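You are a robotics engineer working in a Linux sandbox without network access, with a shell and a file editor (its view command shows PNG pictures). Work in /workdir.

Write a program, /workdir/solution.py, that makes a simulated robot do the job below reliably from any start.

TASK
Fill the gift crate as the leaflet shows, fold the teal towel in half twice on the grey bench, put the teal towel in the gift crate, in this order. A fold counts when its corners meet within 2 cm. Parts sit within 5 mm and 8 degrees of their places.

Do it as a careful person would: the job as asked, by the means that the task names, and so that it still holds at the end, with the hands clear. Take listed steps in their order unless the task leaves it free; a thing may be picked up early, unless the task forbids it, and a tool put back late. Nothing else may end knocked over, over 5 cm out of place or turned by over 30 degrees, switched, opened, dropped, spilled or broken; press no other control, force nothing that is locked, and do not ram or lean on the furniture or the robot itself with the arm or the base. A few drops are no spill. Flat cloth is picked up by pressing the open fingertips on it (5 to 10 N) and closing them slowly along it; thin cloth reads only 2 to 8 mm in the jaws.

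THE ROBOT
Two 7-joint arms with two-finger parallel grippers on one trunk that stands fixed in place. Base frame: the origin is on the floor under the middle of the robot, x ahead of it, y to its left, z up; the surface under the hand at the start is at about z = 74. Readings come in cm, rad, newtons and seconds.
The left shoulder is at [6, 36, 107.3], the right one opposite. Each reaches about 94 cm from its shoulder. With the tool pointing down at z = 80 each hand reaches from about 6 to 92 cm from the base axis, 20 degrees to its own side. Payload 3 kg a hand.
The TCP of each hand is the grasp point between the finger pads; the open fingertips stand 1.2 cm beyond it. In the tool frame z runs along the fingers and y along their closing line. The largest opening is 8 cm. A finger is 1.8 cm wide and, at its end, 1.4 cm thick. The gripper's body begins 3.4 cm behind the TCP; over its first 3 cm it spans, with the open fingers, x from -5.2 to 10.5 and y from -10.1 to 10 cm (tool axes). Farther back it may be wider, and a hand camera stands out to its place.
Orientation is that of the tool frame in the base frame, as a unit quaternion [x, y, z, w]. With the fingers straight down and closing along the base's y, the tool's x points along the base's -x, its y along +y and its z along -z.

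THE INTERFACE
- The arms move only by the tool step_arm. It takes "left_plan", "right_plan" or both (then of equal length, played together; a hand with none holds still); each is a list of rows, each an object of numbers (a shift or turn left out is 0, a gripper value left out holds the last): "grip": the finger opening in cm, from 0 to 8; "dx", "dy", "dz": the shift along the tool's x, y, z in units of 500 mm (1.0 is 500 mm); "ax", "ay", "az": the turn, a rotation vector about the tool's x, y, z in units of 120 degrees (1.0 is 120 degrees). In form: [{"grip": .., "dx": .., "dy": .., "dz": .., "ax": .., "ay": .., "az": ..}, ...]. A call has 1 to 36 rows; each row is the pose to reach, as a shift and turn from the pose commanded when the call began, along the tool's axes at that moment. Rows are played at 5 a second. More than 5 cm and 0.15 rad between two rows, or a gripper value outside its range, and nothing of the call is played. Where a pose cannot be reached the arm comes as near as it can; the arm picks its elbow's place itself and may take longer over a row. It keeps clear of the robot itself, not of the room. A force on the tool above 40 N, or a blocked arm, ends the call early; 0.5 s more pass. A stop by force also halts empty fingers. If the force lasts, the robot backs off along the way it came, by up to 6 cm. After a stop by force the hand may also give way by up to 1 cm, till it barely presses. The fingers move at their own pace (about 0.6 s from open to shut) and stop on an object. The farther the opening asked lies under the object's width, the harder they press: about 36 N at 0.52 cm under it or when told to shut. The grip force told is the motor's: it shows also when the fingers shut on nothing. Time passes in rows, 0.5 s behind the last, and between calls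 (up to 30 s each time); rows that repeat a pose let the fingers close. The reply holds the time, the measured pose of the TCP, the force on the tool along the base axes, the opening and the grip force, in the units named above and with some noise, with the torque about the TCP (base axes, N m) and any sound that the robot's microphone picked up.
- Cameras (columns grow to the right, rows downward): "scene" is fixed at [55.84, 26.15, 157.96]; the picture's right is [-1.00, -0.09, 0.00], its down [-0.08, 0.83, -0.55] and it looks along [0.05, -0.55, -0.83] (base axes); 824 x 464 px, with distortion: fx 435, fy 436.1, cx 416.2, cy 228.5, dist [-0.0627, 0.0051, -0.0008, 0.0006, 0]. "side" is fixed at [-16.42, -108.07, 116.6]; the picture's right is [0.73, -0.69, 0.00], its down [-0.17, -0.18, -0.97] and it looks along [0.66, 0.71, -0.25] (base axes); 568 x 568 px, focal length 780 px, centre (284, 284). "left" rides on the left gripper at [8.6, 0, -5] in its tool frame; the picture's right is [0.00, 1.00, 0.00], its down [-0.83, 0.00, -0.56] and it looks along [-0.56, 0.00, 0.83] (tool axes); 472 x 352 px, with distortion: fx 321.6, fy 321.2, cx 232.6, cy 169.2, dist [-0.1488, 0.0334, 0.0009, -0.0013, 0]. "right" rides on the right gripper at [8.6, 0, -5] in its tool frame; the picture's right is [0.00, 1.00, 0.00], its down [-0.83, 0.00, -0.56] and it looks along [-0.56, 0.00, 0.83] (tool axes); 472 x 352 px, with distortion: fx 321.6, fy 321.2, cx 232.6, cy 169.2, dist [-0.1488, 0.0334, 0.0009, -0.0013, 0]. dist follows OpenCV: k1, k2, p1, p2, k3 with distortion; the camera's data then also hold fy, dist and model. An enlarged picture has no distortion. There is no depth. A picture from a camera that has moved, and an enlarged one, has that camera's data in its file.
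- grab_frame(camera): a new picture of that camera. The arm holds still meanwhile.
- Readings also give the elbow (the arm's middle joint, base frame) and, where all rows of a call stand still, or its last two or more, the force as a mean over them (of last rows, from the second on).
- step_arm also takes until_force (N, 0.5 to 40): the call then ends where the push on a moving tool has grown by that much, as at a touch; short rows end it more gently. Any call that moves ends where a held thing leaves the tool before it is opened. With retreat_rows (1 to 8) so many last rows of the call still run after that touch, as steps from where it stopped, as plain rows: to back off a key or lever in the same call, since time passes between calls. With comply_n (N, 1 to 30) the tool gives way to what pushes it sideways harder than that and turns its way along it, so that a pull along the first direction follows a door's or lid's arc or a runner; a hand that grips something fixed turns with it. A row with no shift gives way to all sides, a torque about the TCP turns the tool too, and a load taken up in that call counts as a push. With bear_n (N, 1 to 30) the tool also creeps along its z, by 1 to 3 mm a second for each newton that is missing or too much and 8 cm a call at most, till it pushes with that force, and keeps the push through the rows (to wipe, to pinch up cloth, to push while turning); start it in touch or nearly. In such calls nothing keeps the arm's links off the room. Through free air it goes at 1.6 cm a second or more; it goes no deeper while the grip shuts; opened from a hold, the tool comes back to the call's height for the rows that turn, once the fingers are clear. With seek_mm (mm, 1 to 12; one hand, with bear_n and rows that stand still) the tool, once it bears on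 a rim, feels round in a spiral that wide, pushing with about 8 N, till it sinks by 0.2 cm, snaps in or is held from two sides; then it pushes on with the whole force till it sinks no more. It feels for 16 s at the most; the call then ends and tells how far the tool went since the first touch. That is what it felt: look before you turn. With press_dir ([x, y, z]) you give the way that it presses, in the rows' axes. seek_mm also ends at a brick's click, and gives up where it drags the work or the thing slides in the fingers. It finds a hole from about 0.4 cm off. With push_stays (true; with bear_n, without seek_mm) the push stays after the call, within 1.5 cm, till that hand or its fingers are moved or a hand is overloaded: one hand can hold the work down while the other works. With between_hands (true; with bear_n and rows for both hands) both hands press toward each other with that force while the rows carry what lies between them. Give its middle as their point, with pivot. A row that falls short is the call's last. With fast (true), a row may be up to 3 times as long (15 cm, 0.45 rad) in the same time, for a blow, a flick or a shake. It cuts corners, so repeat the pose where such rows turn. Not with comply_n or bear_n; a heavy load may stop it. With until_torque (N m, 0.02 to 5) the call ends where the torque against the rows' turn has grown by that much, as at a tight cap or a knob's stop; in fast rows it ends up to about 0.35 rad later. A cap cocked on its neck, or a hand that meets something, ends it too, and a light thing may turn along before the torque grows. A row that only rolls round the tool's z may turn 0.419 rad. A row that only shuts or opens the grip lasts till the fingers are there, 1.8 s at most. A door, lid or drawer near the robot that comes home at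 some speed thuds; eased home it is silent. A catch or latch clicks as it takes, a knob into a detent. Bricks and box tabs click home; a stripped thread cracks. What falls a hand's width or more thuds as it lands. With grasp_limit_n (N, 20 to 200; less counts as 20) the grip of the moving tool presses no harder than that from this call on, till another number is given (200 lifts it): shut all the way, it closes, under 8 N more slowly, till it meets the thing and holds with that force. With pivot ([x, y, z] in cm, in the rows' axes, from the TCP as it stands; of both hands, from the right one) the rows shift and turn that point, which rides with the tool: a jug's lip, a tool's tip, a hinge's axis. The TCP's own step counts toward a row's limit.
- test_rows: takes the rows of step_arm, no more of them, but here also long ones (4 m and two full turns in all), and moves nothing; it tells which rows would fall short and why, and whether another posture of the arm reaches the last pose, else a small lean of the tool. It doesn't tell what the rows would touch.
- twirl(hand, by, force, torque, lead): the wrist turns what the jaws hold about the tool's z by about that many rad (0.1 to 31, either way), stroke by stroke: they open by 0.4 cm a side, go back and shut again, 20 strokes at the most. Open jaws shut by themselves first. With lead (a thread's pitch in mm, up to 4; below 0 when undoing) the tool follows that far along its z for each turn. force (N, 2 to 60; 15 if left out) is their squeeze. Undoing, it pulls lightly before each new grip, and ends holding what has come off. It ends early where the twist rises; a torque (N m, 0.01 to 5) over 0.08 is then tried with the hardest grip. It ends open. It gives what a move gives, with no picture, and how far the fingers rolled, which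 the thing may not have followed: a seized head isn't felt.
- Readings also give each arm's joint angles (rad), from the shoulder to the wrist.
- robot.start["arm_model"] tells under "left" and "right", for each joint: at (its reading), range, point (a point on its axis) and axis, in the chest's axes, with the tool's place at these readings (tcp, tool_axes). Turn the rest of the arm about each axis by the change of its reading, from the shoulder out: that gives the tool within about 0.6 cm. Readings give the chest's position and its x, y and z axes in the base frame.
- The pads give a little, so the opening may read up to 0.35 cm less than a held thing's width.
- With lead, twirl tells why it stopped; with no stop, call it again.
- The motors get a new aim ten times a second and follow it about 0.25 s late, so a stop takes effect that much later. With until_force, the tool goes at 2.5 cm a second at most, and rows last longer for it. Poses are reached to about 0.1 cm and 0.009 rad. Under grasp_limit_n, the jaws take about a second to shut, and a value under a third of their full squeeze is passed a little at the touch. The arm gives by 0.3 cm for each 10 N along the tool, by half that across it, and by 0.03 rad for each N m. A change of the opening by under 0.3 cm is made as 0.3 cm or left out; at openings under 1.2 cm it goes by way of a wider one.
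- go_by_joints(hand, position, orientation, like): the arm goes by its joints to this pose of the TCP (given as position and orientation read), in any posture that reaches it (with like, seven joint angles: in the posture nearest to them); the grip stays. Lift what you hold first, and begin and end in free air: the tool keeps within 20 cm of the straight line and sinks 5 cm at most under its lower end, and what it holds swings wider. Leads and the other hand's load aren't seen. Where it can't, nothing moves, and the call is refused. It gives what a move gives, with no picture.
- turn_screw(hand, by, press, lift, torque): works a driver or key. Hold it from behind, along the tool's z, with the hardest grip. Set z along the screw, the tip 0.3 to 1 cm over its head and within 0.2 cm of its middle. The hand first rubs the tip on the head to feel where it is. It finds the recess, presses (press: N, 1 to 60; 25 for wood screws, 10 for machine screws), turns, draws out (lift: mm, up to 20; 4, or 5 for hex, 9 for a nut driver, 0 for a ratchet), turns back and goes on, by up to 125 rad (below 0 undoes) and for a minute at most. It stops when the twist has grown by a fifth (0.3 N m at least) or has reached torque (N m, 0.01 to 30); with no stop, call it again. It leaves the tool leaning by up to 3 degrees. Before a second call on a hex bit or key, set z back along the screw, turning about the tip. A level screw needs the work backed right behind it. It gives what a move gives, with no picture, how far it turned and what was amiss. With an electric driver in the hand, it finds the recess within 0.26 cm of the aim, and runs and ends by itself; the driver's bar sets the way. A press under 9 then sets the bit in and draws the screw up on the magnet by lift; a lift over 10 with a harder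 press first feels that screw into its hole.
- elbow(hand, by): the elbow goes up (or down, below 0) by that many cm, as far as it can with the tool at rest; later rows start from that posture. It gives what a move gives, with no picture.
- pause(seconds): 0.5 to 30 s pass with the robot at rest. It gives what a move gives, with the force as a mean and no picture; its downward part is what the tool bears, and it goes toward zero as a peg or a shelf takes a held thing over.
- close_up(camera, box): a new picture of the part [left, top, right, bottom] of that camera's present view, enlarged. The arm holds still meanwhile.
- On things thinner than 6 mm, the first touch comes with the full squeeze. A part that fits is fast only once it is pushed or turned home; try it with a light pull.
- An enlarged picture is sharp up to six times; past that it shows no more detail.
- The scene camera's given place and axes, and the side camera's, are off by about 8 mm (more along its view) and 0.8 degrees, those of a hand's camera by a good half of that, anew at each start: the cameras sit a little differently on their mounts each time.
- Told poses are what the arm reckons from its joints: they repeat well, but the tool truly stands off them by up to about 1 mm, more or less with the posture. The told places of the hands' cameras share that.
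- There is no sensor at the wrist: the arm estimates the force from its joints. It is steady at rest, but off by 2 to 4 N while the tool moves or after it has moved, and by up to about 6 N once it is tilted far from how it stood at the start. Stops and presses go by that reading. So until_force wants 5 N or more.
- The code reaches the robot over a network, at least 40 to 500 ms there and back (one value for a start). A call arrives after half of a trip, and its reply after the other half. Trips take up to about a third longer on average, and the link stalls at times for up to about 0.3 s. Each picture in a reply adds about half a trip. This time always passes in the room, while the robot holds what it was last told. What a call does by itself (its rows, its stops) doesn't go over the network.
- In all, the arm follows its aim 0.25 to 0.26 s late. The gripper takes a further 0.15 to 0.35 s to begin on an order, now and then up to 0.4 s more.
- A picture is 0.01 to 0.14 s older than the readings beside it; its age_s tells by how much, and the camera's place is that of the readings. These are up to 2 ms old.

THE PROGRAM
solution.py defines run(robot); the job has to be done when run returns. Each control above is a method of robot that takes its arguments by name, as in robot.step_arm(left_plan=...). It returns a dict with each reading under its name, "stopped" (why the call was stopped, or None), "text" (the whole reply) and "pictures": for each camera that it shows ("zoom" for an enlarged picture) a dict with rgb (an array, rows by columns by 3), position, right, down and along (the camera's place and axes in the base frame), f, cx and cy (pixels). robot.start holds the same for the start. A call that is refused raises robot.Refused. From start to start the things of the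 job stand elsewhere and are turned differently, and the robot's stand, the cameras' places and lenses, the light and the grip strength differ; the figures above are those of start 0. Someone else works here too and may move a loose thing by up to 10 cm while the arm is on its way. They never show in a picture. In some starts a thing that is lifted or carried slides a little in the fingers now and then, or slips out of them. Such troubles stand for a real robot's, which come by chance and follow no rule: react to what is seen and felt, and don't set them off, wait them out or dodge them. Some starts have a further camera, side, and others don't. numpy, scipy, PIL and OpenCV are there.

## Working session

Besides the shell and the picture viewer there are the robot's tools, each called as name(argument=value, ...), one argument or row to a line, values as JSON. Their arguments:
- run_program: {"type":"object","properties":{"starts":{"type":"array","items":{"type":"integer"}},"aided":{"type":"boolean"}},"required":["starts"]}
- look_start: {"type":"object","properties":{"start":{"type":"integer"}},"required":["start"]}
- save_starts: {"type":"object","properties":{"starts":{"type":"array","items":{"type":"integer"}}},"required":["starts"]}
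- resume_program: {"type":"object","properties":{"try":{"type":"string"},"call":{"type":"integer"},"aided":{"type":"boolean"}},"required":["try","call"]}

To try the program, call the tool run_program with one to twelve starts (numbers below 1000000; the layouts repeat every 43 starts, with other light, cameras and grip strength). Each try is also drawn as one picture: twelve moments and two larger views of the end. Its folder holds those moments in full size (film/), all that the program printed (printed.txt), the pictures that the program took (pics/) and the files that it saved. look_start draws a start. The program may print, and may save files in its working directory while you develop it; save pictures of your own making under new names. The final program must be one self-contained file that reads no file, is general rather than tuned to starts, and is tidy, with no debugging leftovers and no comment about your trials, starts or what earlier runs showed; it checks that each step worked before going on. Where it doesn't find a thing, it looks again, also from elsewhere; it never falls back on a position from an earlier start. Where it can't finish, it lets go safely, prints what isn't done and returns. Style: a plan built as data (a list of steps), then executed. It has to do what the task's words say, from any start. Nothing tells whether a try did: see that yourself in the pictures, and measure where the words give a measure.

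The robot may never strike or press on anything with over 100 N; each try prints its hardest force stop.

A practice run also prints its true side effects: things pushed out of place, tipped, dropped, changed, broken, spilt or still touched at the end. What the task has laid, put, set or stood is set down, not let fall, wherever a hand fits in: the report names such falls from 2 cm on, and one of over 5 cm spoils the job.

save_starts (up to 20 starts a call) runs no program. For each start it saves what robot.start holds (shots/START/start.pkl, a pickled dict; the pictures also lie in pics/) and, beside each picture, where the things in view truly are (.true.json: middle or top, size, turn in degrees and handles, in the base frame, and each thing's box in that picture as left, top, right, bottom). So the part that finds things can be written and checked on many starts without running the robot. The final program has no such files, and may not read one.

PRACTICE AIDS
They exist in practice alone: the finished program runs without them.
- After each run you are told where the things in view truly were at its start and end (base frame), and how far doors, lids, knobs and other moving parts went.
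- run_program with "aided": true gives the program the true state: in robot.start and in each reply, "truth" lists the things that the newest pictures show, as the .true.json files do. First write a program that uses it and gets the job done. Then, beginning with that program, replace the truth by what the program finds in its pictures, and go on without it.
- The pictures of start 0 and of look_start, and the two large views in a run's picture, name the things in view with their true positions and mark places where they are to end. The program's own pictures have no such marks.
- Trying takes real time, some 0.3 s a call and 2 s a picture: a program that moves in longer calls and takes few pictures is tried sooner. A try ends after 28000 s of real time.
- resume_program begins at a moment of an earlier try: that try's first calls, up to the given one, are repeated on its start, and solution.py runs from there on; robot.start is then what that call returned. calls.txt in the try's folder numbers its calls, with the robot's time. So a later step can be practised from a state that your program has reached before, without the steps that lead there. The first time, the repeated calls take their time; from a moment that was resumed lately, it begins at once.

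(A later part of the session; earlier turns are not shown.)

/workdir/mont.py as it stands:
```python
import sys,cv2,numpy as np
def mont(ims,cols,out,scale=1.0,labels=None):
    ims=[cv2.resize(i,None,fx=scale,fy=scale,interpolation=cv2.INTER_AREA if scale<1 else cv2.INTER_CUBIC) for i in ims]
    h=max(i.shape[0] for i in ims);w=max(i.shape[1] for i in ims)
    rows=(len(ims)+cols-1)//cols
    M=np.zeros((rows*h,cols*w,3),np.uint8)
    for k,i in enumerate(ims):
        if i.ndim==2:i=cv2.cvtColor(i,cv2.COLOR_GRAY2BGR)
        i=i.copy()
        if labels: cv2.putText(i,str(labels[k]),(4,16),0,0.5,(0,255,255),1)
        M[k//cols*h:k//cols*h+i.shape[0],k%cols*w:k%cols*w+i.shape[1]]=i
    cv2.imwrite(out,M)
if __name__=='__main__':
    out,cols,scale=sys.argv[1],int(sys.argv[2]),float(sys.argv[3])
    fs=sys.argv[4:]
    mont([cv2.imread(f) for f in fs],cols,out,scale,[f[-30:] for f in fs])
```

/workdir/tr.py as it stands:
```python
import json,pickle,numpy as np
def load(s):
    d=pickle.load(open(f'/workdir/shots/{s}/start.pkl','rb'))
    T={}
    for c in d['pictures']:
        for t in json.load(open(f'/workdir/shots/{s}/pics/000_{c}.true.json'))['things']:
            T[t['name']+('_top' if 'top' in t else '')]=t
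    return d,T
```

```bash
cd /workdir; python3 - <<'E'
from tr import *
N=['small shampoo bottle','small body wash bottle','small lotion bottle','hand cream jar','guest soap carton','lip balm','scent roller','nail brush carton','gift card']
for s in range(40):
    d,T=load(s)
    h=T.get('toiletries holder')
    if not h: h=dict(centre=np.array(T['gift card']['centre'])-[14.8,0,0],yaw=-90)
    a=np.radians(h['yaw']+90);R=np.array([[np.cos(a),np.sin(a)],[-np.sin(a),np.cos(a)]])
    o=''
    for n in N:
        t=T.get(n)
        if not t: o+=' --'; continue
        p=R@(np.array(t['centre'][:2])-h['centre'][:2])
        o+=f" |{p[0]:5.1f},{p[1]:4.1f},{t['yaw']-h['yaw']:.0f}"+('*' if t['foot_top_z'][0]<74.2 else '')+('T' if t['tilt']>1 else '')
    print(s,o)
E
```

```text
0  |  3.8,-3.2,0 |  9.5, 0.0,0 |  3.8, 3.2,0 |-12.9, 2.7,0 | -1.9, 0.0,0 | -7.2,-2.1,-77 | -7.1, 4.2,0 | -6.0,-8.8,241* | 14.8, 0.0,0
1  |  3.8,-3.2,0 |  9.5,-0.1,0 |  3.8, 3.2,0 |-12.9, 2.8,0 | -1.9, 0.0,0 |-18.2, 7.9,-38* | -7.1, 4.3,0 | -7.1,-2.4,0 | 14.8,-0.1,0
2  |  3.8,-3.2,0 |  9.5, 0.0,0 |  3.8, 3.2,0 |-12.9, 2.7,0 | -1.9, 0.0,0 |-17.3,-7.0,144* | -7.1, 4.2,0 | -7.1,-2.5,0 | 14.8, 0.0,0
3  |  3.8,-3.2,0 |  9.5, 0.0,0 |  3.8, 3.2,0 |-12.9, 2.7,0 | -1.9, 0.0,0 | -7.8,-8.4,193* | -7.1, 4.2,0 | -7.1,-2.5,0 | 14.8, 0.0,0
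4  |  3.8,-3.2,0 |  9.5, 0.0,0 |  3.8, 3.2,0 |-12.9, 2.7,0 | -1.9, 0.0,0 | -2.4,-8.6,227* | -7.1, 4.2,0 | -7.1,-2.5,0 | 14.8, 0.0,0
5  |  3.8,-3.1,-1 |  9.5, 0.1,-1 |  3.9, 3.3,-1 |-12.8, 3.0,-1 | -1.9, 0.2,-1 |-12.9,-3.7,-1 | -7.0, 4.5,-1 | -7.1,-2.2,-1 | 14.8, 0.0,-1
6  |  3.9,-3.2,0 |  9.6, 0.0,0 |  3.9, 3.2,0 |-12.8, 2.7,0 | -1.8, 0.0,0 |-17.1,-5.8,66* | -7.0, 4.2,0 | -7.0,-2.5,0 | 14.9, 0.0,0
7  |  3.8,-3.2,0 |  9.5, 0.0,0 |  3.8, 3.2,0 |-12.9, 2.7,0 | -1.9, 0.0,0 |-16.9,-5.1,-81* | -7.1, 4.2,0 | -7.1,-2.5,0 | 14.8, 0.0,0
8  |  3.8,-3.2,0 |  9.5, 0.0,0 |  3.8, 3.2,0 |-12.9, 2.7,0 | -1.9, 0.0,0 |-14.8,-8.7,221* | -7.1, 4.2,0 | -7.1,-2.5,0 | 14.8, 0.0,0
9  |  3.9,-3.2,0 |  9.6, 0.0,0 |  3.9, 3.2,0 |-12.8, 2.7,0 | -1.8, 0.0,0 |-17.9, 2.7,204* | -7.0, 4.2,0 | -7.0,-2.5,0 | 14.9, 0.0,0
10  |  3.8,-3.2,0 |  9.5, 0.0,0 |  3.8, 3.2,0 |-12.9, 2.7,0 | -1.9, 0.0,0 |-17.5,-8.9,28* | -7.1, 4.2,0 | -8.8,-8.7,82* | 14.8, 0.0,0
11  |  3.8,-3.2,0 |  9.5, 0.0,0 |  3.8, 3.2,0 |-19.0, 1.9,28* | -1.9, 0.0,0 | -7.1,-1.7,188 | -7.1, 4.2,0 |-12.8,-8.4,77* | 14.8, 0.0,0
12  |  3.8,-3.2,0 |  9.5, 0.0,0 |  3.8, 3.2,0 |-12.9, 2.7,0 | -1.9, 0.0,0 |-12.9,-4.0,0 | -7.1, 4.2,0 | -4.0,-8.6,-89* | 14.8, 0.0,0
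13  |  3.8,-3.2,0 |  9.5, 0.0,0 |  3.8, 3.2,0 |-19.2, 1.4,-28* | -1.9, 0.0,0 | -2.1,-7.8,-49* | -7.1, 4.2,0 | -8.1,-8.0,270* | 14.8, 0.0,0
14  |  3.9,-3.2,0 |  9.6, 0.0,0 |  3.9, 3.2,0 |-12.8, 2.7,0 | -1.8, 0.0,0 | -2.5,-6.9,110* | -7.0, 4.2,0 | -8.9,-8.0,104* | 14.9, 0.0,0
15  |  3.8,-3.2,0 |  9.5, 0.0,0 |  3.8, 3.2,0 |-12.9, 2.7,0 | -1.9, 0.0,0 |-12.9,-4.0,0 | -7.1, 4.2,0 | -7.1,-2.5,0 | 14.8, 0.0,0
16  |  3.8,-3.2,0 |  9.5, 0.0,0 |  3.8, 3.2,0 |-12.9, 2.7,0 | -1.9, 0.0,0 | -7.2,-8.8,74* | -7.1, 4.2,0 |-15.7,-8.8,-40* | 14.8, 0.0,0
17  |  3.8,-3.2,0 |  9.5, 0.0,0 |  3.8, 3.2,0 |-12.9, 2.7,0 | -1.9, 0.0,0 | -8.8,-8.3,174* | -7.1, 4.2,0 |-14.1,-8.6,-70* | 14.8, 0.0,0
18  |  3.8,-3.2,0 |  9.5, 0.0,0 | 16.8,-8.0,34* |-12.9, 2.7,0 | -1.9, 0.0,0 |-15.1,-11.9,98* | -7.1, 4.2,0 | -7.1,-2.5,0 | 14.8, 0.0,0
19  |  3.9,-3.2,0 |  9.6, 0.0,0 |  3.9, 3.2,0 |-12.8, 2.7,0 | -1.8, 0.0,0 |-12.8,-4.0,0 | -7.0, 4.2,0 | -7.0,-2.5,0 | 14.9, 0.0,0
20  |  3.8,-3.2,0 |  9.5, 0.0,0 |  3.8, 3.2,0 |-12.9, 2.7,0 | -1.9, 0.0,0 | -2.9,-7.0,-59* | -7.1, 4.2,0 | -7.1,-2.5,0 | 14.8, 0.0,0
21  |  3.9,-3.2,0 |  9.6, 0.0,0 |  3.9, 3.2,0 |-12.8, 2.7,0 | -1.8, 0.0,0 |-12.8,-4.0,0 | -7.0, 4.2,0 | -7.0,-2.5,0 | 14.9, 0.0,0
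22  |  3.9,-3.2,0 |  9.6, 0.0,0 |  3.9, 3.2,0 |-12.8, 2.7,0 | -1.8, 0.0,0 |-17.2,-7.2,212* | -7.0, 4.2,0 | -7.0,-2.5,0 | 14.9, 0.0,0
23  |  3.8,-3.2,0 |  9.5, 0.0,0 |  3.8, 3.2,0 |-12.9, 2.7,0 | -1.9, 0.0,0 | -5.6,-8.0,-54* | -7.1, 4.2,0 | -7.1,-2.5,0 | 14.8, 0.0,0
24  |  3.8,-3.2,0 |  9.5,-0.0,0 |  3.8, 3.2,0 |-12.9, 2.8,0 | -1.9,-0.0,0 |-16.4,-9.3,264* | -7.1, 4.2,0 | -7.1,-2.5,0 | 14.8,-0.0,0
25  |  3.8,-3.2,0 |  9.5, 0.0,0 |  3.8, 3.2,0 |-12.9, 2.7,0 | -1.9, 0.0,0 |-13.3,-8.4,-33* | -7.1, 4.2,0 | -7.1,-2.5,0 | 14.8, 0.0,0
26  |  3.9,-3.2,0 |  9.6, 0.0,0 |  3.9, 3.2,0 |-12.8, 2.7,0 | -1.8, 0.0,0 |-12.8,-4.0,0 | -7.0, 4.2,0 | -3.6,-8.2,-71* | 14.9, 0.0,0
27  |  3.9,-3.2,0 |  9.6, 0.0,0 |  3.9, 3.2,0 |-12.8, 2.7,0 | -1.8, 0.0,0 |-14.5,-8.8,-89* | -7.0, 4.2,0 | -7.0,-2.5,0 | 14.9, 0.0,0
28  |  3.8,-3.2,0 |  9.5, 0.0,0 |  3.8, 3.2,0 |-12.9, 2.7,0 | -1.9, 0.0,0 | -2.8,-7.2,269* | -7.1, 4.2,0 | -7.1,-2.5,0 | 14.8, 0.0,0
29  |  3.9,-3.2,0 | 16.7,-7.4,65* |  3.9, 3.2,0 |-12.8, 2.7,0 | -1.8, 0.0,0 |-15.0,-8.8,158* | -7.0, 4.2,0 | -7.0,-2.5,0 | 14.9, 0.0,0
30  |  3.8,-3.2,0 |  9.5, 0.0,0 |  3.8, 3.2,0 |-12.9, 2.7,0 | -1.9, 0.0,0 |-17.2,-7.8,65* | -7.1, 4.2,0 | -7.1,-2.5,0 | 14.8, 0.0,0
31  |  3.8,-3.2,0 |  9.5, 0.0,0 |  3.8, 3.2,0 |-12.9, 2.7,0 | -1.9, 0.0,0 | -7.1,-3.0,81 | -7.1, 4.2,0 | -3.0,-8.5,81* | 14.8, 0.0,0
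32  |  3.9,-3.2,0 |  9.6, 0.0,0 |  3.9, 3.2,0 |-12.8, 2.7,0 | -1.8, 0.0,0 |-12.8,-4.0,0 | -7.0, 4.2,0 | -7.0,-2.5,0 | 14.9, 0.0,0
33  |  9.3,-10.1,45 | 11.0,-3.8,45 |  4.8,-5.6,45 | -6.7,-17.7,45 |  3.0,-11.8,45 |  0.3,-26.8,-87* | -3.7,-12.6,45 |  1.1,-17.3,45 | 14.8, 0.0,45
34  |  3.8,-3.2,0 |  9.5, 0.0,0 |  3.8, 3.2,0 |-12.9, 2.7,0 | -1.9, 0.0,0 |-15.4,-7.7,99* | -7.1, 4.2,0 | -7.1,-2.5,0 | 14.8, 0.0,0
35  |  3.8,-3.2,0 |  9.5, 0.0,0 |  3.8, 3.2,0 |-12.9, 2.7,0 | -1.9, 0.0,0 | -7.7,-7.5,97* | -7.1, 4.2,0 |-14.7,-7.9,-77* | 14.8, 0.0,0
36  |  3.9,-3.2,0 |  9.6, 0.0,0 |  3.9, 3.2,0 |-12.8, 2.7,0 | -1.8, 0.0,0 |-17.8,-4.0,173* | -7.0, 4.2,0 |-11.4,-7.2,263* | 14.9, 0.0,0
37  |  3.9,-3.2,0 |  9.6, 0.0,0 |  3.9, 3.2,0 |-12.8, 2.7,0 | -1.8, 0.0,0 |-15.7,-8.9,-57* | -7.0, 4.2,0 | -7.0,-2.5,0 | 14.9, 0.0,0
38  |  3.6,-2.3,-5 |  9.6, 0.4,-5 |  4.2, 4.1,-5 |-12.5, 5.0,-5 | -1.8, 1.4,-5 |-17.3,-1.5,258* | -6.6, 6.0,-5 | -7.2,-0.7,-5 | 14.8, 0.0,-5
39  |  3.9,-3.2,0 |  9.6, 0.0,0 |  3.9, 3.2,0 |-12.8, 2.7,0 | -1.8, 0.0,0 |-12.8,-4.0,0 | -7.0, 4.2,0 | -7.0,-2.5,0 | 14.9, 0.0,0
```

```bash
cd /workdir; python3 - <<'E'
from tr import *
names=set()
for s in range(12,40):
    d,T=load(s); names|=set(T)
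    c=T['gift crate'];h=T.get('toiletries holder',{});tw=T['teal towel'];b=T.get('grey bench_top',{})
    print(s,len(d['pictures']),'cr',c['centre'],c['yaw'],'h',h.get('centre'),h.get('yaw'),'tw',tw['centre'][:2],'b',b.get('top'),b.get('yaw'),'L',np.round(d['left_position']),'R',np.round(d['right_position']))
print(names)
d,T=load(2); print([v for k,v in T.items() if 'towel' in k or 'leaf' in k])
E
python3 mont.py v/a.png 2 1 shots/{33,38,18,29}/pics/000_scene.png
```

```text
12 4 cr [63.7, -20.2, 76.5] -90.0 h None None tw [66.7, 14.3] b None None L [ 66.  15. 102.] R [ 31. -69. 101.]
13 4 cr [60.9, -19.9, 76.5] -92.0 h [59.1, -39.5, 75.7] -90.0 tw [57.2, 15.2] b [78.5, -33.5, 74.0] -90.0 L [ 62.  13. 102.] R [ 50. -32. 109.]
14 4 cr [55.7, -24.9, 76.5] -89.0 h [54.0, -44.5, 75.7] -90.0 tw [53.1, 4.5] b [73.5, -38.5, 74.0] -90.0 L [ 55.   0. 105.] R [ 48. -40. 102.]
15 4 cr [71.1, -23.7, 76.5] -90.0 h [69.1, -44.5, 75.7] -90.0 tw [68.9, 0.6] b None None L [ 56.  -1. 101.] R [ 40. -44. 105.]
16 4 cr [65.9, -20.0, 76.5] -87.0 h [64.1, -39.5, 75.7] -90.0 tw [62.7, 11.0] b [83.5, -33.5, 74.0] -90.0 L [ 41.   4. 108.] R [ 45. -35. 105.]
17 4 cr [74.8, -19.1, 76.5] -87.0 h [74.1, -39.5, 75.7] -90.0 tw [75.3, 7.7] b None None L [ 57.  10. 105.] R [ 50. -40.  99.]
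18 4 cr [59.4, -19.9, 76.5] -88.0 h [59.1, -39.5, 75.7] -90.0 tw [62.4, 16.8] b [78.5, -33.5, 74.0] -90.0 L [ 66.  15. 101.] R [ 54. -39. 104.]
19 4 cr [59.3, -14.5, 76.5] -90.0 h [59.0, -34.5, 75.7] -90.0 tw [61.1, 20.4] b [78.5, -28.5, 74.0] -90.0 L [ 61.  18. 109.] R [ 53. -32. 100.]
20 4 cr [72.8, -18.7, 76.5] -92.0 h None None tw [71.9, 14.0] b None None L [ 63.  13. 103.] R [ 33. -68. 108.]
21 4 cr [55.2, -5.2, 76.5] -87.0 h [54.0, -24.5, 75.7] -90.0 tw [51.1, 26.4] b [73.5, -18.5, 74.0] -90.0 L [ 51.  20. 108.] R [ 64. -18. 104.]
22 4 cr [60.5, -19.5, 76.5] -90.0 h [59.0, -39.5, 75.7] -90.0 tw [64.2, 14.9] b [78.5, -33.5, 74.0] -90.0 L [ 53.   9. 101.] R [ 43. -34. 109.]
23 4 cr [53.2, -18.8, 76.5] 94.0 h [49.1, -39.5, 75.7] -90.0 tw [53.3, 12.2] b [68.5, -33.5, 74.0] -90.0 L [ 48.   6. 101.] R [ 48. -33. 102.]
24 4 cr [59.3, -19.5, 76.5] -90.0 h [59.0, -38.7, 75.7] -91.0 tw [66.0, 10.0] b [78.5, -33.5, 74.0] -90.0 L [ 48.   4. 104.] R [ 52. -42. 108.]
25 4 cr [68.8, -14.2, 76.5] -92.0 h [69.1, -34.5, 75.7] -90.0 tw [65.9, 15.5] b [88.5, -28.5, 74.0] -90.0 L [ 66.  19. 102.] R [ 55. -38. 102.]
26 4 cr [65.9, -15.0, 76.5] -89.0 h [64.0, -34.5, 75.7] -90.0 tw [62.8, 17.9] b [83.5, -28.5, 74.0] -90.0 L [ 54.  18. 101.] R [ 59. -28. 104.]
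27 4 cr [55.3, -14.1, 76.5] -89.0 h [54.0, -34.5, 75.7] -90.0 tw [48.1, 19.2] b [73.5, -28.5, 74.0] -90.0 L [ 55.  19. 108.] R [ 56. -29. 109.]
28 4 cr [70.1, -24.3, 76.5] -86.0 h None None tw [70.8, 10.4] b [88.5, -38.5, 74.0] -90.0 L [ 41.   7. 108.] R [ 30. -71. 101.]
29 4 cr [44.3, 5.5, 76.5] -90.0 h [44.0, -14.5, 75.7] -90.0 tw [51.7, 40.7] b [63.5, -8.5, 74.0] -90.0 L [ 49.  46. 100.] R [ 52.  -6. 100.]
30 4 cr [68.5, -19.8, 76.5] -92.0 h None None tw [74.1, 11.4] b [88.5, -33.5, 74.0] -90.0 L [ 56.  13. 100.] R [ 32. -69. 100.]
31 4 cr [60.7, -14.7, 76.5] -92.0 h [59.1, -34.5, 75.7] -90.0 tw [57.4, 22.4] b [78.5, -28.5, 74.0] -90.0 L [ 48.  19. 100.] R [ 52. -23. 106.]
32 4 cr [54.8, -4.2, 76.5] -94.0 h [54.0, -24.5, 75.7] -90.0 tw [52.7, 29.4] b [73.5, -18.5, 74.0] -90.0 L [ 48.  28. 102.] R [ 65. -17. 100.]
33 4 cr [67.1, 32.4, 76.5] -46.0 h None None tw [51.4, 52.1] b [89.8, 35.4, 74.0] -45.0 L [ 43.  44. 107.] R [ 46. -49.  99.]
34 4 cr [64.5, -24.5, 76.5] -90.0 h [64.1, -44.5, 75.7] -90.0 tw [66.5, 9.8] b [83.5, -38.5, 74.0] -90.0 L [ 59.  14. 103.] R [ 52. -45. 109.]
35 4 cr [55.8, -24.3, 76.5] -85.0 h [54.1, -44.5, 75.7] -90.0 tw [54.9, 2.8] b [73.5, -38.5, 74.0] -90.0 L [ 57.  -3. 104.] R [ 37. -41. 108.]
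36 4 cr [60.7, -24.1, 76.5] -86.0 h [59.0, -44.5, 75.7] -90.0 tw [64.5, 3.7] b [78.5, -38.5, 74.0] -90.0 L [ 48.   4. 102.] R [ 47. -47. 105.]
37 4 cr [53.0, 4.1, 76.5] -90.0 h [54.0, -14.5, 75.7] -90.0 tw [56.0, 35.7] b [73.5, -8.5, 74.0] -90.0 L [ 56.  40. 105.] R [ 66. -14. 108.]
38 4 cr [67.9, -19.2, 76.5] -92.0 h None None tw [68.7, 14.7] b [88.5, -33.5, 74.0] -90.0 L [ 48.   8. 106.] R [ 32. -69. 101.]
39 4 cr [59.3, -14.5, 76.5] -90.0 h [59.0, -34.5, 75.7] -90.0 tw [57.6, 18.4] b [78.5, -28.5, 74.0] -90.0 L [ 60.  24. 102.] R [ 53. -31.  99.]
{'toiletries holder', 'grey bench_top', 'gift crate_top', 'teal towel', 'lip balm', 'small shampoo bottle', 'gift set leaflet', 'gift card', 'hand cream jar', 'nail brush carton', 'small body wash bottle', 'gift crate', 'guest soap carton', 'small lotion bottle', 'scent roller'}
[{'name': 'teal towel', 'centre': [61.8, 7.8, 76.2], 'corners': [[54.0, 7.7, 74.3], [60.2, -1.1, 76.7], [75.6, 3.9, 74.4], [57.5, 18.5, 75.0]], 'top_z': 79.5, 'own_corners': [[57.5, 2.0, 75.7], [58.7, 10.1, 74.2], [54.0, 7.7, 74.3], [75.6, 3.9, 74.4]], 'lies_open': 0.24, 'box': [220, 300, 292, 319]}, {'name': 'gift set leaflet', 'centre': [90.5, -22.4, 87.3], 'size': [42.0, 19.3, 26.5], 'yaw': -96.0, 'tilt': 0, 'foot_top_z': [74.0, 100.5], 'box': [327, 228, 464, 347]}]
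```

View /workdir/v/a.png

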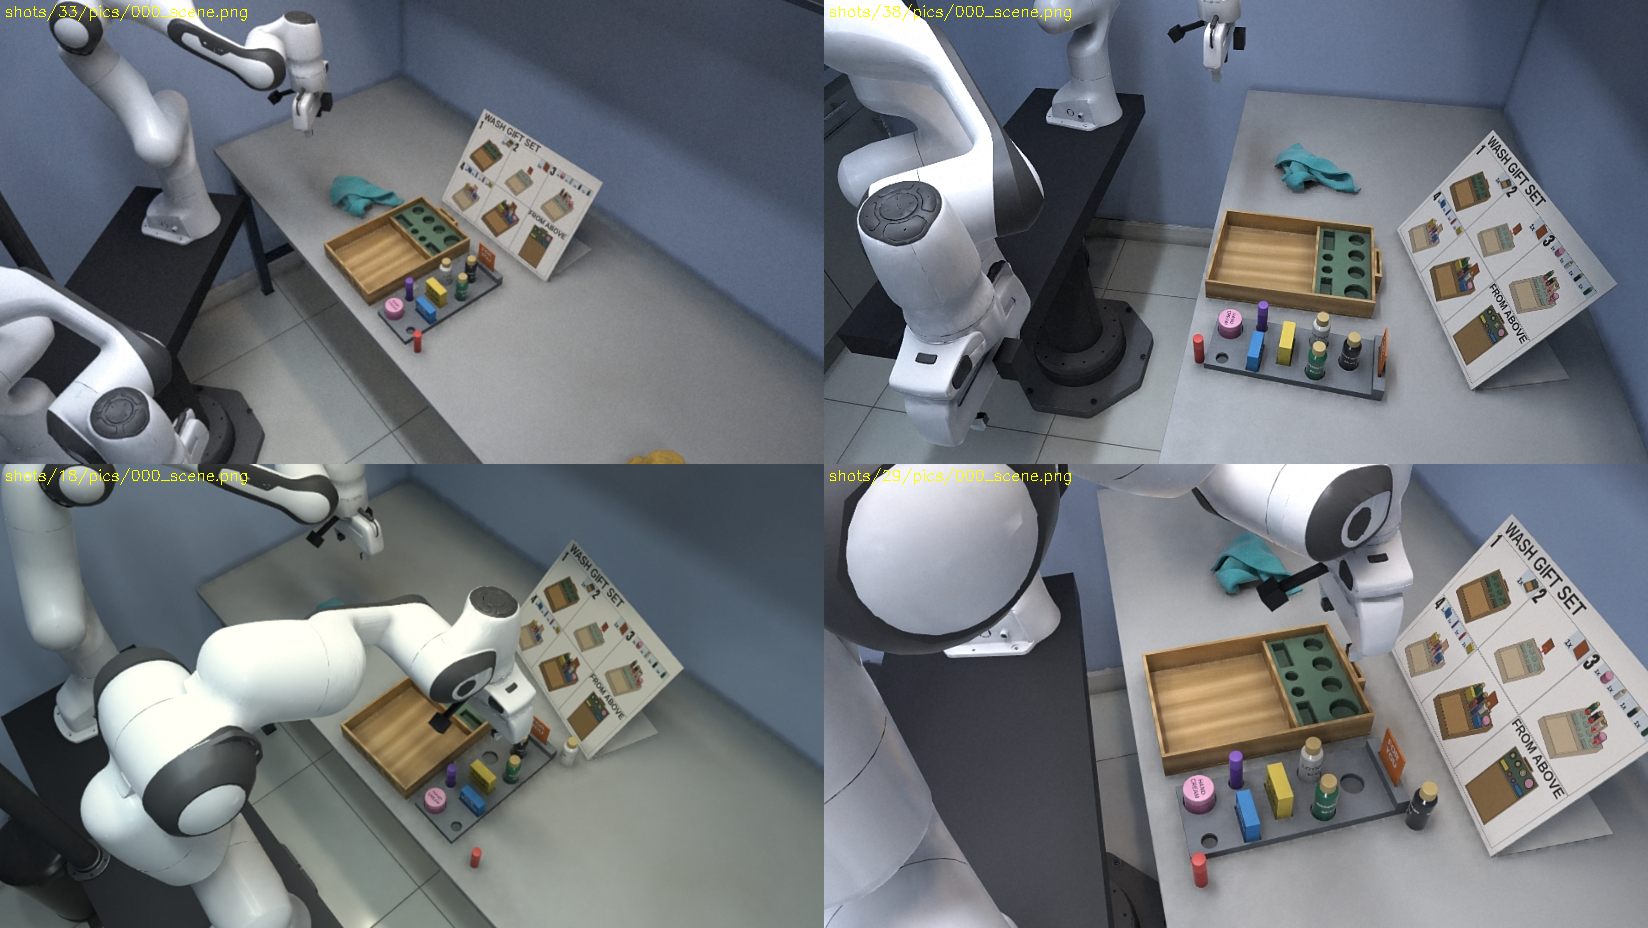

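save_starts(
  starts=[40,41,42,43,66,76,86,129,109,119],
)

```text
shots/40: start.pkl, pics/000_scene.true.json, pics/000_right.true.json, pics/000_left.true.json, pics/000_side.true.json
shots/41: start.pkl, pics/000_scene.true.json, pics/000_right.true.json, pics/000_left.true.json, pics/000_side.true.json
shots/42: start.pkl, pics/000_scene.true.json, pics/000_right.true.json, pics/000_left.true.json, pics/000_side.true.json
shots/43: start.pkl, pics/000_scene.true.json, pics/000_right.true.json, pics/000_left.true.json, pics/000_side.true.json
shots/66: start.pkl, pics/000_scene.true.json, pics/000_right.true.json, pics/000_left.true.json, pics/000_side.true.json
shots/76: start.pkl, pics/000_scene.true.json, pics/000_right.true.json, pics/000_left.true.json, pics/000_side.true.json
shots/86: start.pkl, pics/000_scene.true.json, pics/000_right.true.json, pics/000_left.true.json, pics/000_side.true.json
shots/129: start.pkl, pics/000_scene.true.json, pics/000_right.true.json, pics/000_left.true.json, pics/000_side.true.json
shots/109: start.pkl, pics/000_scene.true.json, pics/000_right.true.json, pics/000_left.true.json, pics/000_side.true.json
shots/119: start.pkl, pics/000_scene.true.json, pics/000_right.true.json, pics/000_left.true.json, pics/000_side.true.json
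```

```bash
cd /workdir; cat > solution.py <<'E'
import numpy as np, pickle, cv2
from scipy.spatial.transform import Rotation as Rot
def run(robot):
    s=robot.start
    print(s.keys())
    print(s.get('truth'))
    r=robot.close_up(camera='scene',box=[600,110,824,464])
    print(r['text']); print({k:{a:b for a,b in v.items() if a!='rgb'} for k,v in r['pictures'].items()})
    r=robot.close_up(camera='scene',box=[615,340,725,464])
    r=robot.close_up(camera='scene',box=[700,300,824,440])
    r=robot.close_up(camera='scene',box=[620,190,720,350])
    r=robot.close_up(camera='scene',box=[690,150,824,320])
    r=robot.close_up(camera='scene',box=[450,170,590,330])
    r=robot.close_up(camera='scene',box=[440,300,590,464])
    r=robot.step_arm(right_plan=[{'dz':-0.02},{'dz':-0.04}])
    print(r['text']); print(r.keys()); print({k:{a:(b if a!='rgb' else b.shape) for a,b in v.items()} for k,v in r['pictures'].items()})
    r=robot.test_rows(right_plan=[{'dx':-0.6},{'dx':-1.2}])
    print(r['text']); print(r.keys())
    r=robot.grab_frame(camera='right')
    print(r['text']); print(r.keys())
    r=robot.close_up(camera='right',box=[0,0,472,352])
    print({k:{a:(b if a!='rgb' else b.shape) for a,b in v.items()} for k,v in r['pictures'].items()})
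    r=robot.close_up(camera='right',box=[100,100,200,200])
    print({k:{a:(b if a!='rgb' else b.shape) for a,b in v.items()} for k,v in r['pictures'].items()})
E
```

```text
(no output)
```

run_program(
  starts=[1],
  aided=true,
)

```text
start 1: the program ran to its end; ended at 6 s after 12 calls; force stops 0; side effects: none; picture: runs/004_start1/film.png
truly, at the start (base frame, cm): gift crate middle [62.8, -23.6, 76.5], turned -91.0 degrees; small shampoo bottle middle [67.9, -50.3, 78.8], turned -92.0 degrees; small body wash bottle middle [73.7, -47.4, 78.8], turned -92.0 degrees; small lotion bottle middle [68.1, -43.9, 78.8], turned -92.0 degrees; hand cream jar middle [51.4, -43.8, 76.6], turned -92.0 degrees; guest soap carton middle [62.3, -46.9, 77.5], turned -92.0 degrees; lip balm middle [46.3, -38.5, 77.3], turned -130.0 degrees; scent roller middle [57.3, -42.5, 78.4], turned -92.0 degrees; nail brush carton middle [57.0, -49.2, 77.0], turned -92.0 degrees; gift card middle [79.0, -47.6, 78.9], turned -92.0 degrees; teal towel middle [62.0, 3.0, 76.3], its own corners [[55.3, 0.0, 76.5], [60.5, 7.3, 74.3], [55.0, 5.0, 74.3], [72.1, -6.2, 74.3]], 24% lying open; grey bench top [83.5, -38.5, 74.0], turned -90.0 degrees; gift crate top [56.3, -23.5, 74.6], turned -91.0 degrees; toiletries holder middle [64.2, -47.0, 75.7], turned -92.0 degrees
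truly, at the end (base frame, cm): gift crate middle [62.8, -23.6, 76.5], turned -91.0 degrees; small shampoo bottle middle [67.9, -50.3, 78.8], turned -92.0 degrees; small body wash bottle middle [73.7, -47.4, 78.8], turned -92.0 degrees; small lotion bottle middle [68.1, -43.9, 78.8], turned -92.0 degrees; hand cream jar middle [51.4, -43.8, 76.6], turned -92.0 degrees; guest soap carton middle [62.3, -46.9, 77.5], turned -92.0 degrees; lip balm middle [46.3, -38.5, 77.3], turned -130.0 degrees; scent roller middle [57.3, -42.5, 78.4], turned -92.0 degrees; nail brush carton middle [57.0, -49.2, 77.0], turned -92.0 degrees; gift card middle [79.0, -47.6, 78.9], turned -92.0 degrees; teal towel middle [62.0, 3.0, 76.3], its own corners [[55.3, 0.0, 76.5], [60.5, 7.3, 74.3], [55.0, 5.0, 74.3], [72.1, -6.2, 74.3]], 24% lying open; grey bench top [83.5, -38.5, 74.0], turned -90.0 degrees; gift crate top [56.3, -23.5, 74.6], turned -91.0 degrees; toiletries holder middle [64.2, -47.0, 75.7], turned -92.0 degrees
], 'size': [21.0, 20.4], 'yaw': -91.0}, {'name': 'toiletries holder', 'centre': [64.2, -47.0, 75.7], 'size': [11.6, 31.7, 3.4], 'yaw': -92.0, 'tilt': 0, 'foot_top_z': [74.0, 77.4]}]
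1.25 times; it has an f, cx and cy of its own
{'zoom': {'position': array([ 65.18, -78.76, 156.19]), 'right': array([0.9852, 0.1711, 0.    ]), 'down': array([ 0.1404, -0.8082, -0.572 ]), 'along': array([-0.0979,  0.5636, -0.8203]), 'f': 738.2, 'cx': 269.7, 'cy': 152.5, 'age_s': 0.1}}
time: 4.4
left_position: [66.67, 1.91, 102.41]
left_orientation: [-0.001, 1.0, 0.0, 0.0]
left_wrist_force: [-0.1, -0.1, 0.0]
left_moment: [-0.03, 0.02, 0.02]
left_width: 8.0
left_finger_force: 0.0
left_joint angles: [0.496, 0.497, 0.019, 1.491, -0.01, 1.154, 0.518]
left_elbow: [25.57, 25.2, 131.12]
right_position: [45.08, -49.77, 100.53]
right_orientation: [0.003, 1.0, 0.001, 0.001]
right_wrist_force: [-0.8, -0.2, -0.4]
right_moment: [0.04, -0.19, -0.22]
right_width: 8.0
right_finger_force: 0.1
right_joint angles: [-0.337, -0.314, -0.002, 2.592, 0.002, 0.862, -0.333]
right_elbow: [4.2, -35.38, 139.9]
right joints allow a turn about the tool's z of: [3.142, -4.014]
chest position: [0.02, -0.01, 107.3]
chest axes: [[1.0, 0.0, 0.0], [0.0, 1.0, 0.0], [0.0, 0.0, 1.0]]
dict_keys(['stopped', 'text', 'time', 'left_position', 'left_orientation', 'left_wrist_force', 'left_moment', 'left_width', 'left_finger_force', 'left_joint angles', 'left_elbow', 'right_position', 'right_orientation', 'right_wrist_force', 'right_moment', 'right_width', 'right_finger_force', 'right_joint angles', 'right_elbow', "right joints allow a turn about the tool's z of", 'chest position', 'chest axes', 'truth', 'pictures'])
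{}
right hand would fall short: row 2 (row 2: the arm is stretched; short by 21.0 cm and 0.0 rad; no clear posture reaches the last pose from here)
dict_keys(['stopped', 'text', 'right hand would fall short', 'truth', 'pictures'])
taken
dict_keys(['stopped', 'text', 'taken', 'truth', 'pictures'])
{'zoom': {'position': array([ 36.49, -49.78, 105.55]), 'right': array([0.0053, 1.    , 0.0016]), 'down': array([ 0.8271, -0.0054,  0.5621]), 'along': array([ 0.5621, -0.0017, -0.8271]), 'f': 279.4, 'cx': 230.8, 'cy': 168.6, 'age_s': 0.117, 'rgb': (351, 472, 3)}}
{'zoom': {'position': array([ 36.49, -49.78, 105.56]), 'right': array([0.0053, 1.    , 0.0016]), 'down': array([ 0.827 , -0.0054,  0.5622]), 'along': array([ 0.5621, -0.0017, -0.8271]), 'f': 1092.6, 'cx': 523.9, 'cy': 243.3, 'age_s': 0.12, 'rgb': (351, 472, 3)}}
```

```bash
cd /workdir; ls runs/004_start1 runs/004_start1/*/; cat runs/004_start1/calls.txt; head -c 600 runs/004_start1/printed.txt; python3 mont.py v/a.png 3 1.0 $(ls runs/004_start1/pics/*zoom.png | sed -n 2,7p)
python3 - <<'E'
from tr import *
for s in [0,43,86,129,23,66,109,33,76,119,40,41,42]:
    d,T=load(s)
    c=T['gift crate'];h=T.get('toiletries holder',{});tw=T['teal towel'];b=T.get('grey bench_top',{})
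    print(s,len(d['pictures']),'cr',c['centre'],c['yaw'],'h',h.get('centre'),h.get('yaw'),'tw',tw['centre'][:2],'b',b.get('top'),T['lip balm']['centre'],'L',np.round(d['left_position']),'R',np.round(d['right_position']), d['pictures']['scene']['position'],d['pictures']['right']['f'],d['pictures']['right']['rgb'].shape)
E
```

```text
runs/004_start1:
calls.txt
film
film.png
pics
printed.txt
solution.py

runs/004_start1/film/:
00_0s.png
01_0s.png
02_0s.png
03_5s.png
04_5s.png
05_5s.png
06_5s.png
07_5s.png
08_5s.png
09_6s.png
10_6s.png
11_6s.png

runs/004_start1/pics/:
000_left.json
000_left.png
000_right.json
000_right.png
000_scene.json
000_scene.png
000_side.json
000_side.png
001_zoom.json
001_zoom.png
002_zoom.json
002_zoom.png
003_zoom.json
003_zoom.png
004_zoom.json
004_zoom.png
005_zoom.json
005_zoom.png
006_zoom.json
006_zoom.png
007_zoom.json
007_zoom.png
010_right.json
010_right.png
012_zoom.json
012_zoom.png
013_zoom.json
013_zoom.png
1 0.2 s close_up
2 0.8 s close_up
3 1.2 s close_up
4 1.7 s close_up
5 2.1 s close_up
6 2.6 s close_up
7 3.0 s close_up
8 4.4 s step_arm
9 4.8 s test_rows
10 5.0 s grab_frame
11 5.5 s close_up
12 6.1 s close_up
dict_keys(['stopped', 'text', 'time', 'left_position', 'left_orientation', 'left_wrist_force', 'left_moment', 'left_width', 'left_finger_force', 'left_joint angles', 'left_elbow', 'right_position', 'right_orientation', 'right_wrist_force', 'right_moment', 'right_width', 'right_finger_force', 'right_joint angles', 'right_elbow', 'chest position', 'chest axes', 'truth', 'pictures', 'arm_model'])
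[{'name': 'gift crate', 'centre': [62.8, -23.6, 76.5], 'size': [22.2, 34.6, 5.0], 'yaw': -91.0, 'tilt': 0, 'foot_top_z': [74.0, 79.0]}, {'name': 'small shampoo bottle', 'centre': [67.9, -50.3, 78.8], 'si0 4 cr [63.9, -24.0, 76.5] -94.0 h [64.1, -44.5, 75.7] -90.0 tw [64.5, 0.4] b [83.5, -38.5, 74.0] [56.9, -46.6, 77.7] L [ 48.  -0. 106.] R [ 43. -45. 104.] [ 55.84  26.15 157.96] 321.6 (352, 472, 3)
43 4 cr [63.9, -24.0, 76.5] -94.0 h [64.1, -44.5, 75.7] -90.0 tw [64.5, 0.4] b [83.5, -38.5, 74.0] [56.9, -46.6, 77.7] L [ 59.  -1. 100.] R [ 46. -44. 102.] [ 92.15  36.68 138.36] 321.6 (352, 472, 3)
86 4 cr [63.9, -24.0, 76.5] -94.0 h [64.1, -44.5, 75.7] -90.0 tw [64.5, 0.4] b [83.5, -38.5, 74.0] [56.9, -46.6, 77.7] L [ 48.  -0. 100.] R [ 38. -45. 105.] [ 60.33  34.   151.56] 321.6 (352, 472, 3)
129 4 cr [63.9, -24.0, 76.5] -94.0 h [64.1, -44.5, 75.7] -90.0 tw [64.5, 0.4] b [83.5, -38.5, 74.0] [56.9, -46.6, 77.7] L [ 60.   4. 107.] R [ 43. -52. 104.] [ 84.05  41.32 137.35] 321.6 (352, 472, 3)
23 4 cr [53.2, -18.8, 76.5] 94.0 h [49.1, -39.5, 75.7] -90.0 tw [53.3, 12.2] b [68.5, -33.5, 74.0] [43.5, -47.5, 77.3] L [ 48.   6. 101.] R [ 48. -33. 102.] [ -3.85 -71.8  140.03] 321.6 (352, 472, 3)
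66 4 cr [53.2, -18.8, 76.5] 94.0 h [49.0, -39.5, 75.7] -90.0 tw [53.3, 12.1] b [68.5, -33.5, 74.0] [43.5, -47.5, 77.3] L [ 53.  14. 109.] R [ 55. -30. 100.] [ 36.   -63.52 166.79] 321.6 (352, 472, 3)
109 4 cr [53.2, -18.8, 76.5] 94.0 h [49.1, -39.5, 75.7] -90.0 tw [53.3, 12.2] b [68.5, -33.5, 74.0] [43.5, -47.5, 77.3] L [ 64.  11. 107.] R [ 44. -34. 109.] [ 22.05 -78.63 147.21] 321.6 (352, 472, 3)
33 4 cr [67.1, 32.4, 76.5] -46.0 h None None tw [51.4, 52.1] b [89.8, 35.4, 74.0] [76.3, 1.1, 77.3] L [ 43.  44. 107.] R [ 46. -49.  99.] [ 86.75 -80.07 192.86] 321.6 (352, 472, 3)
76 4 cr [67.1, 32.4, 76.5] -46.0 h None None tw [51.4, 52.1] b None [76.3, 1.1, 77.3] L [ 38.  47. 102.] R [ 46. -49. 108.] [ 64.41 -67.67 163.15] 321.6 (352, 472, 3)
119 4 cr [67.1, 32.4, 76.5] -46.0 h None None tw [51.4, 52.1] b [89.8, 35.4, 74.0] [76.3, 1.1, 77.3] L [ 35.  43. 106.] R [ 56.  -2. 109.] [ 94.97 -22.99 154.66] 321.6 (352, 472, 3)
40 4 cr [64.4, -13.9, 76.5] -90.0 h [64.1, -34.5, 75.7] -90.0 tw [62.0, 17.0] b [83.5, -28.5, 74.0] [47.0, -42.4, 77.3] L [65. 21. 99.] R [ 53. -32. 106.] [ 14.49  48.96 176.85] 321.6 (352, 472, 3)
41 4 cr [53.8, -20.5, 76.5] -91.0 h [54.0, -39.5, 75.7] -90.0 tw [57.5, 10.3] b [73.5, -33.5, 74.0] [41.2, -43.5, 77.7] L [ 66.   4. 107.] R [ 48. -48. 107.] [ -9.09 -53.63 140.23] 321.6 (352, 472, 3)
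42 4 cr [48.4, -18.6, 76.5] -94.0 h [49.0, -39.5, 75.7] -90.0 tw [44.4, 12.4] b [68.5, -33.5, 74.0] [36.2, -43.5, 77.7] L [ 58.  14. 106.] R [ 55. -33. 106.] [  24.45 -108.97  165.87] 321.6 (352, 472, 3)
```

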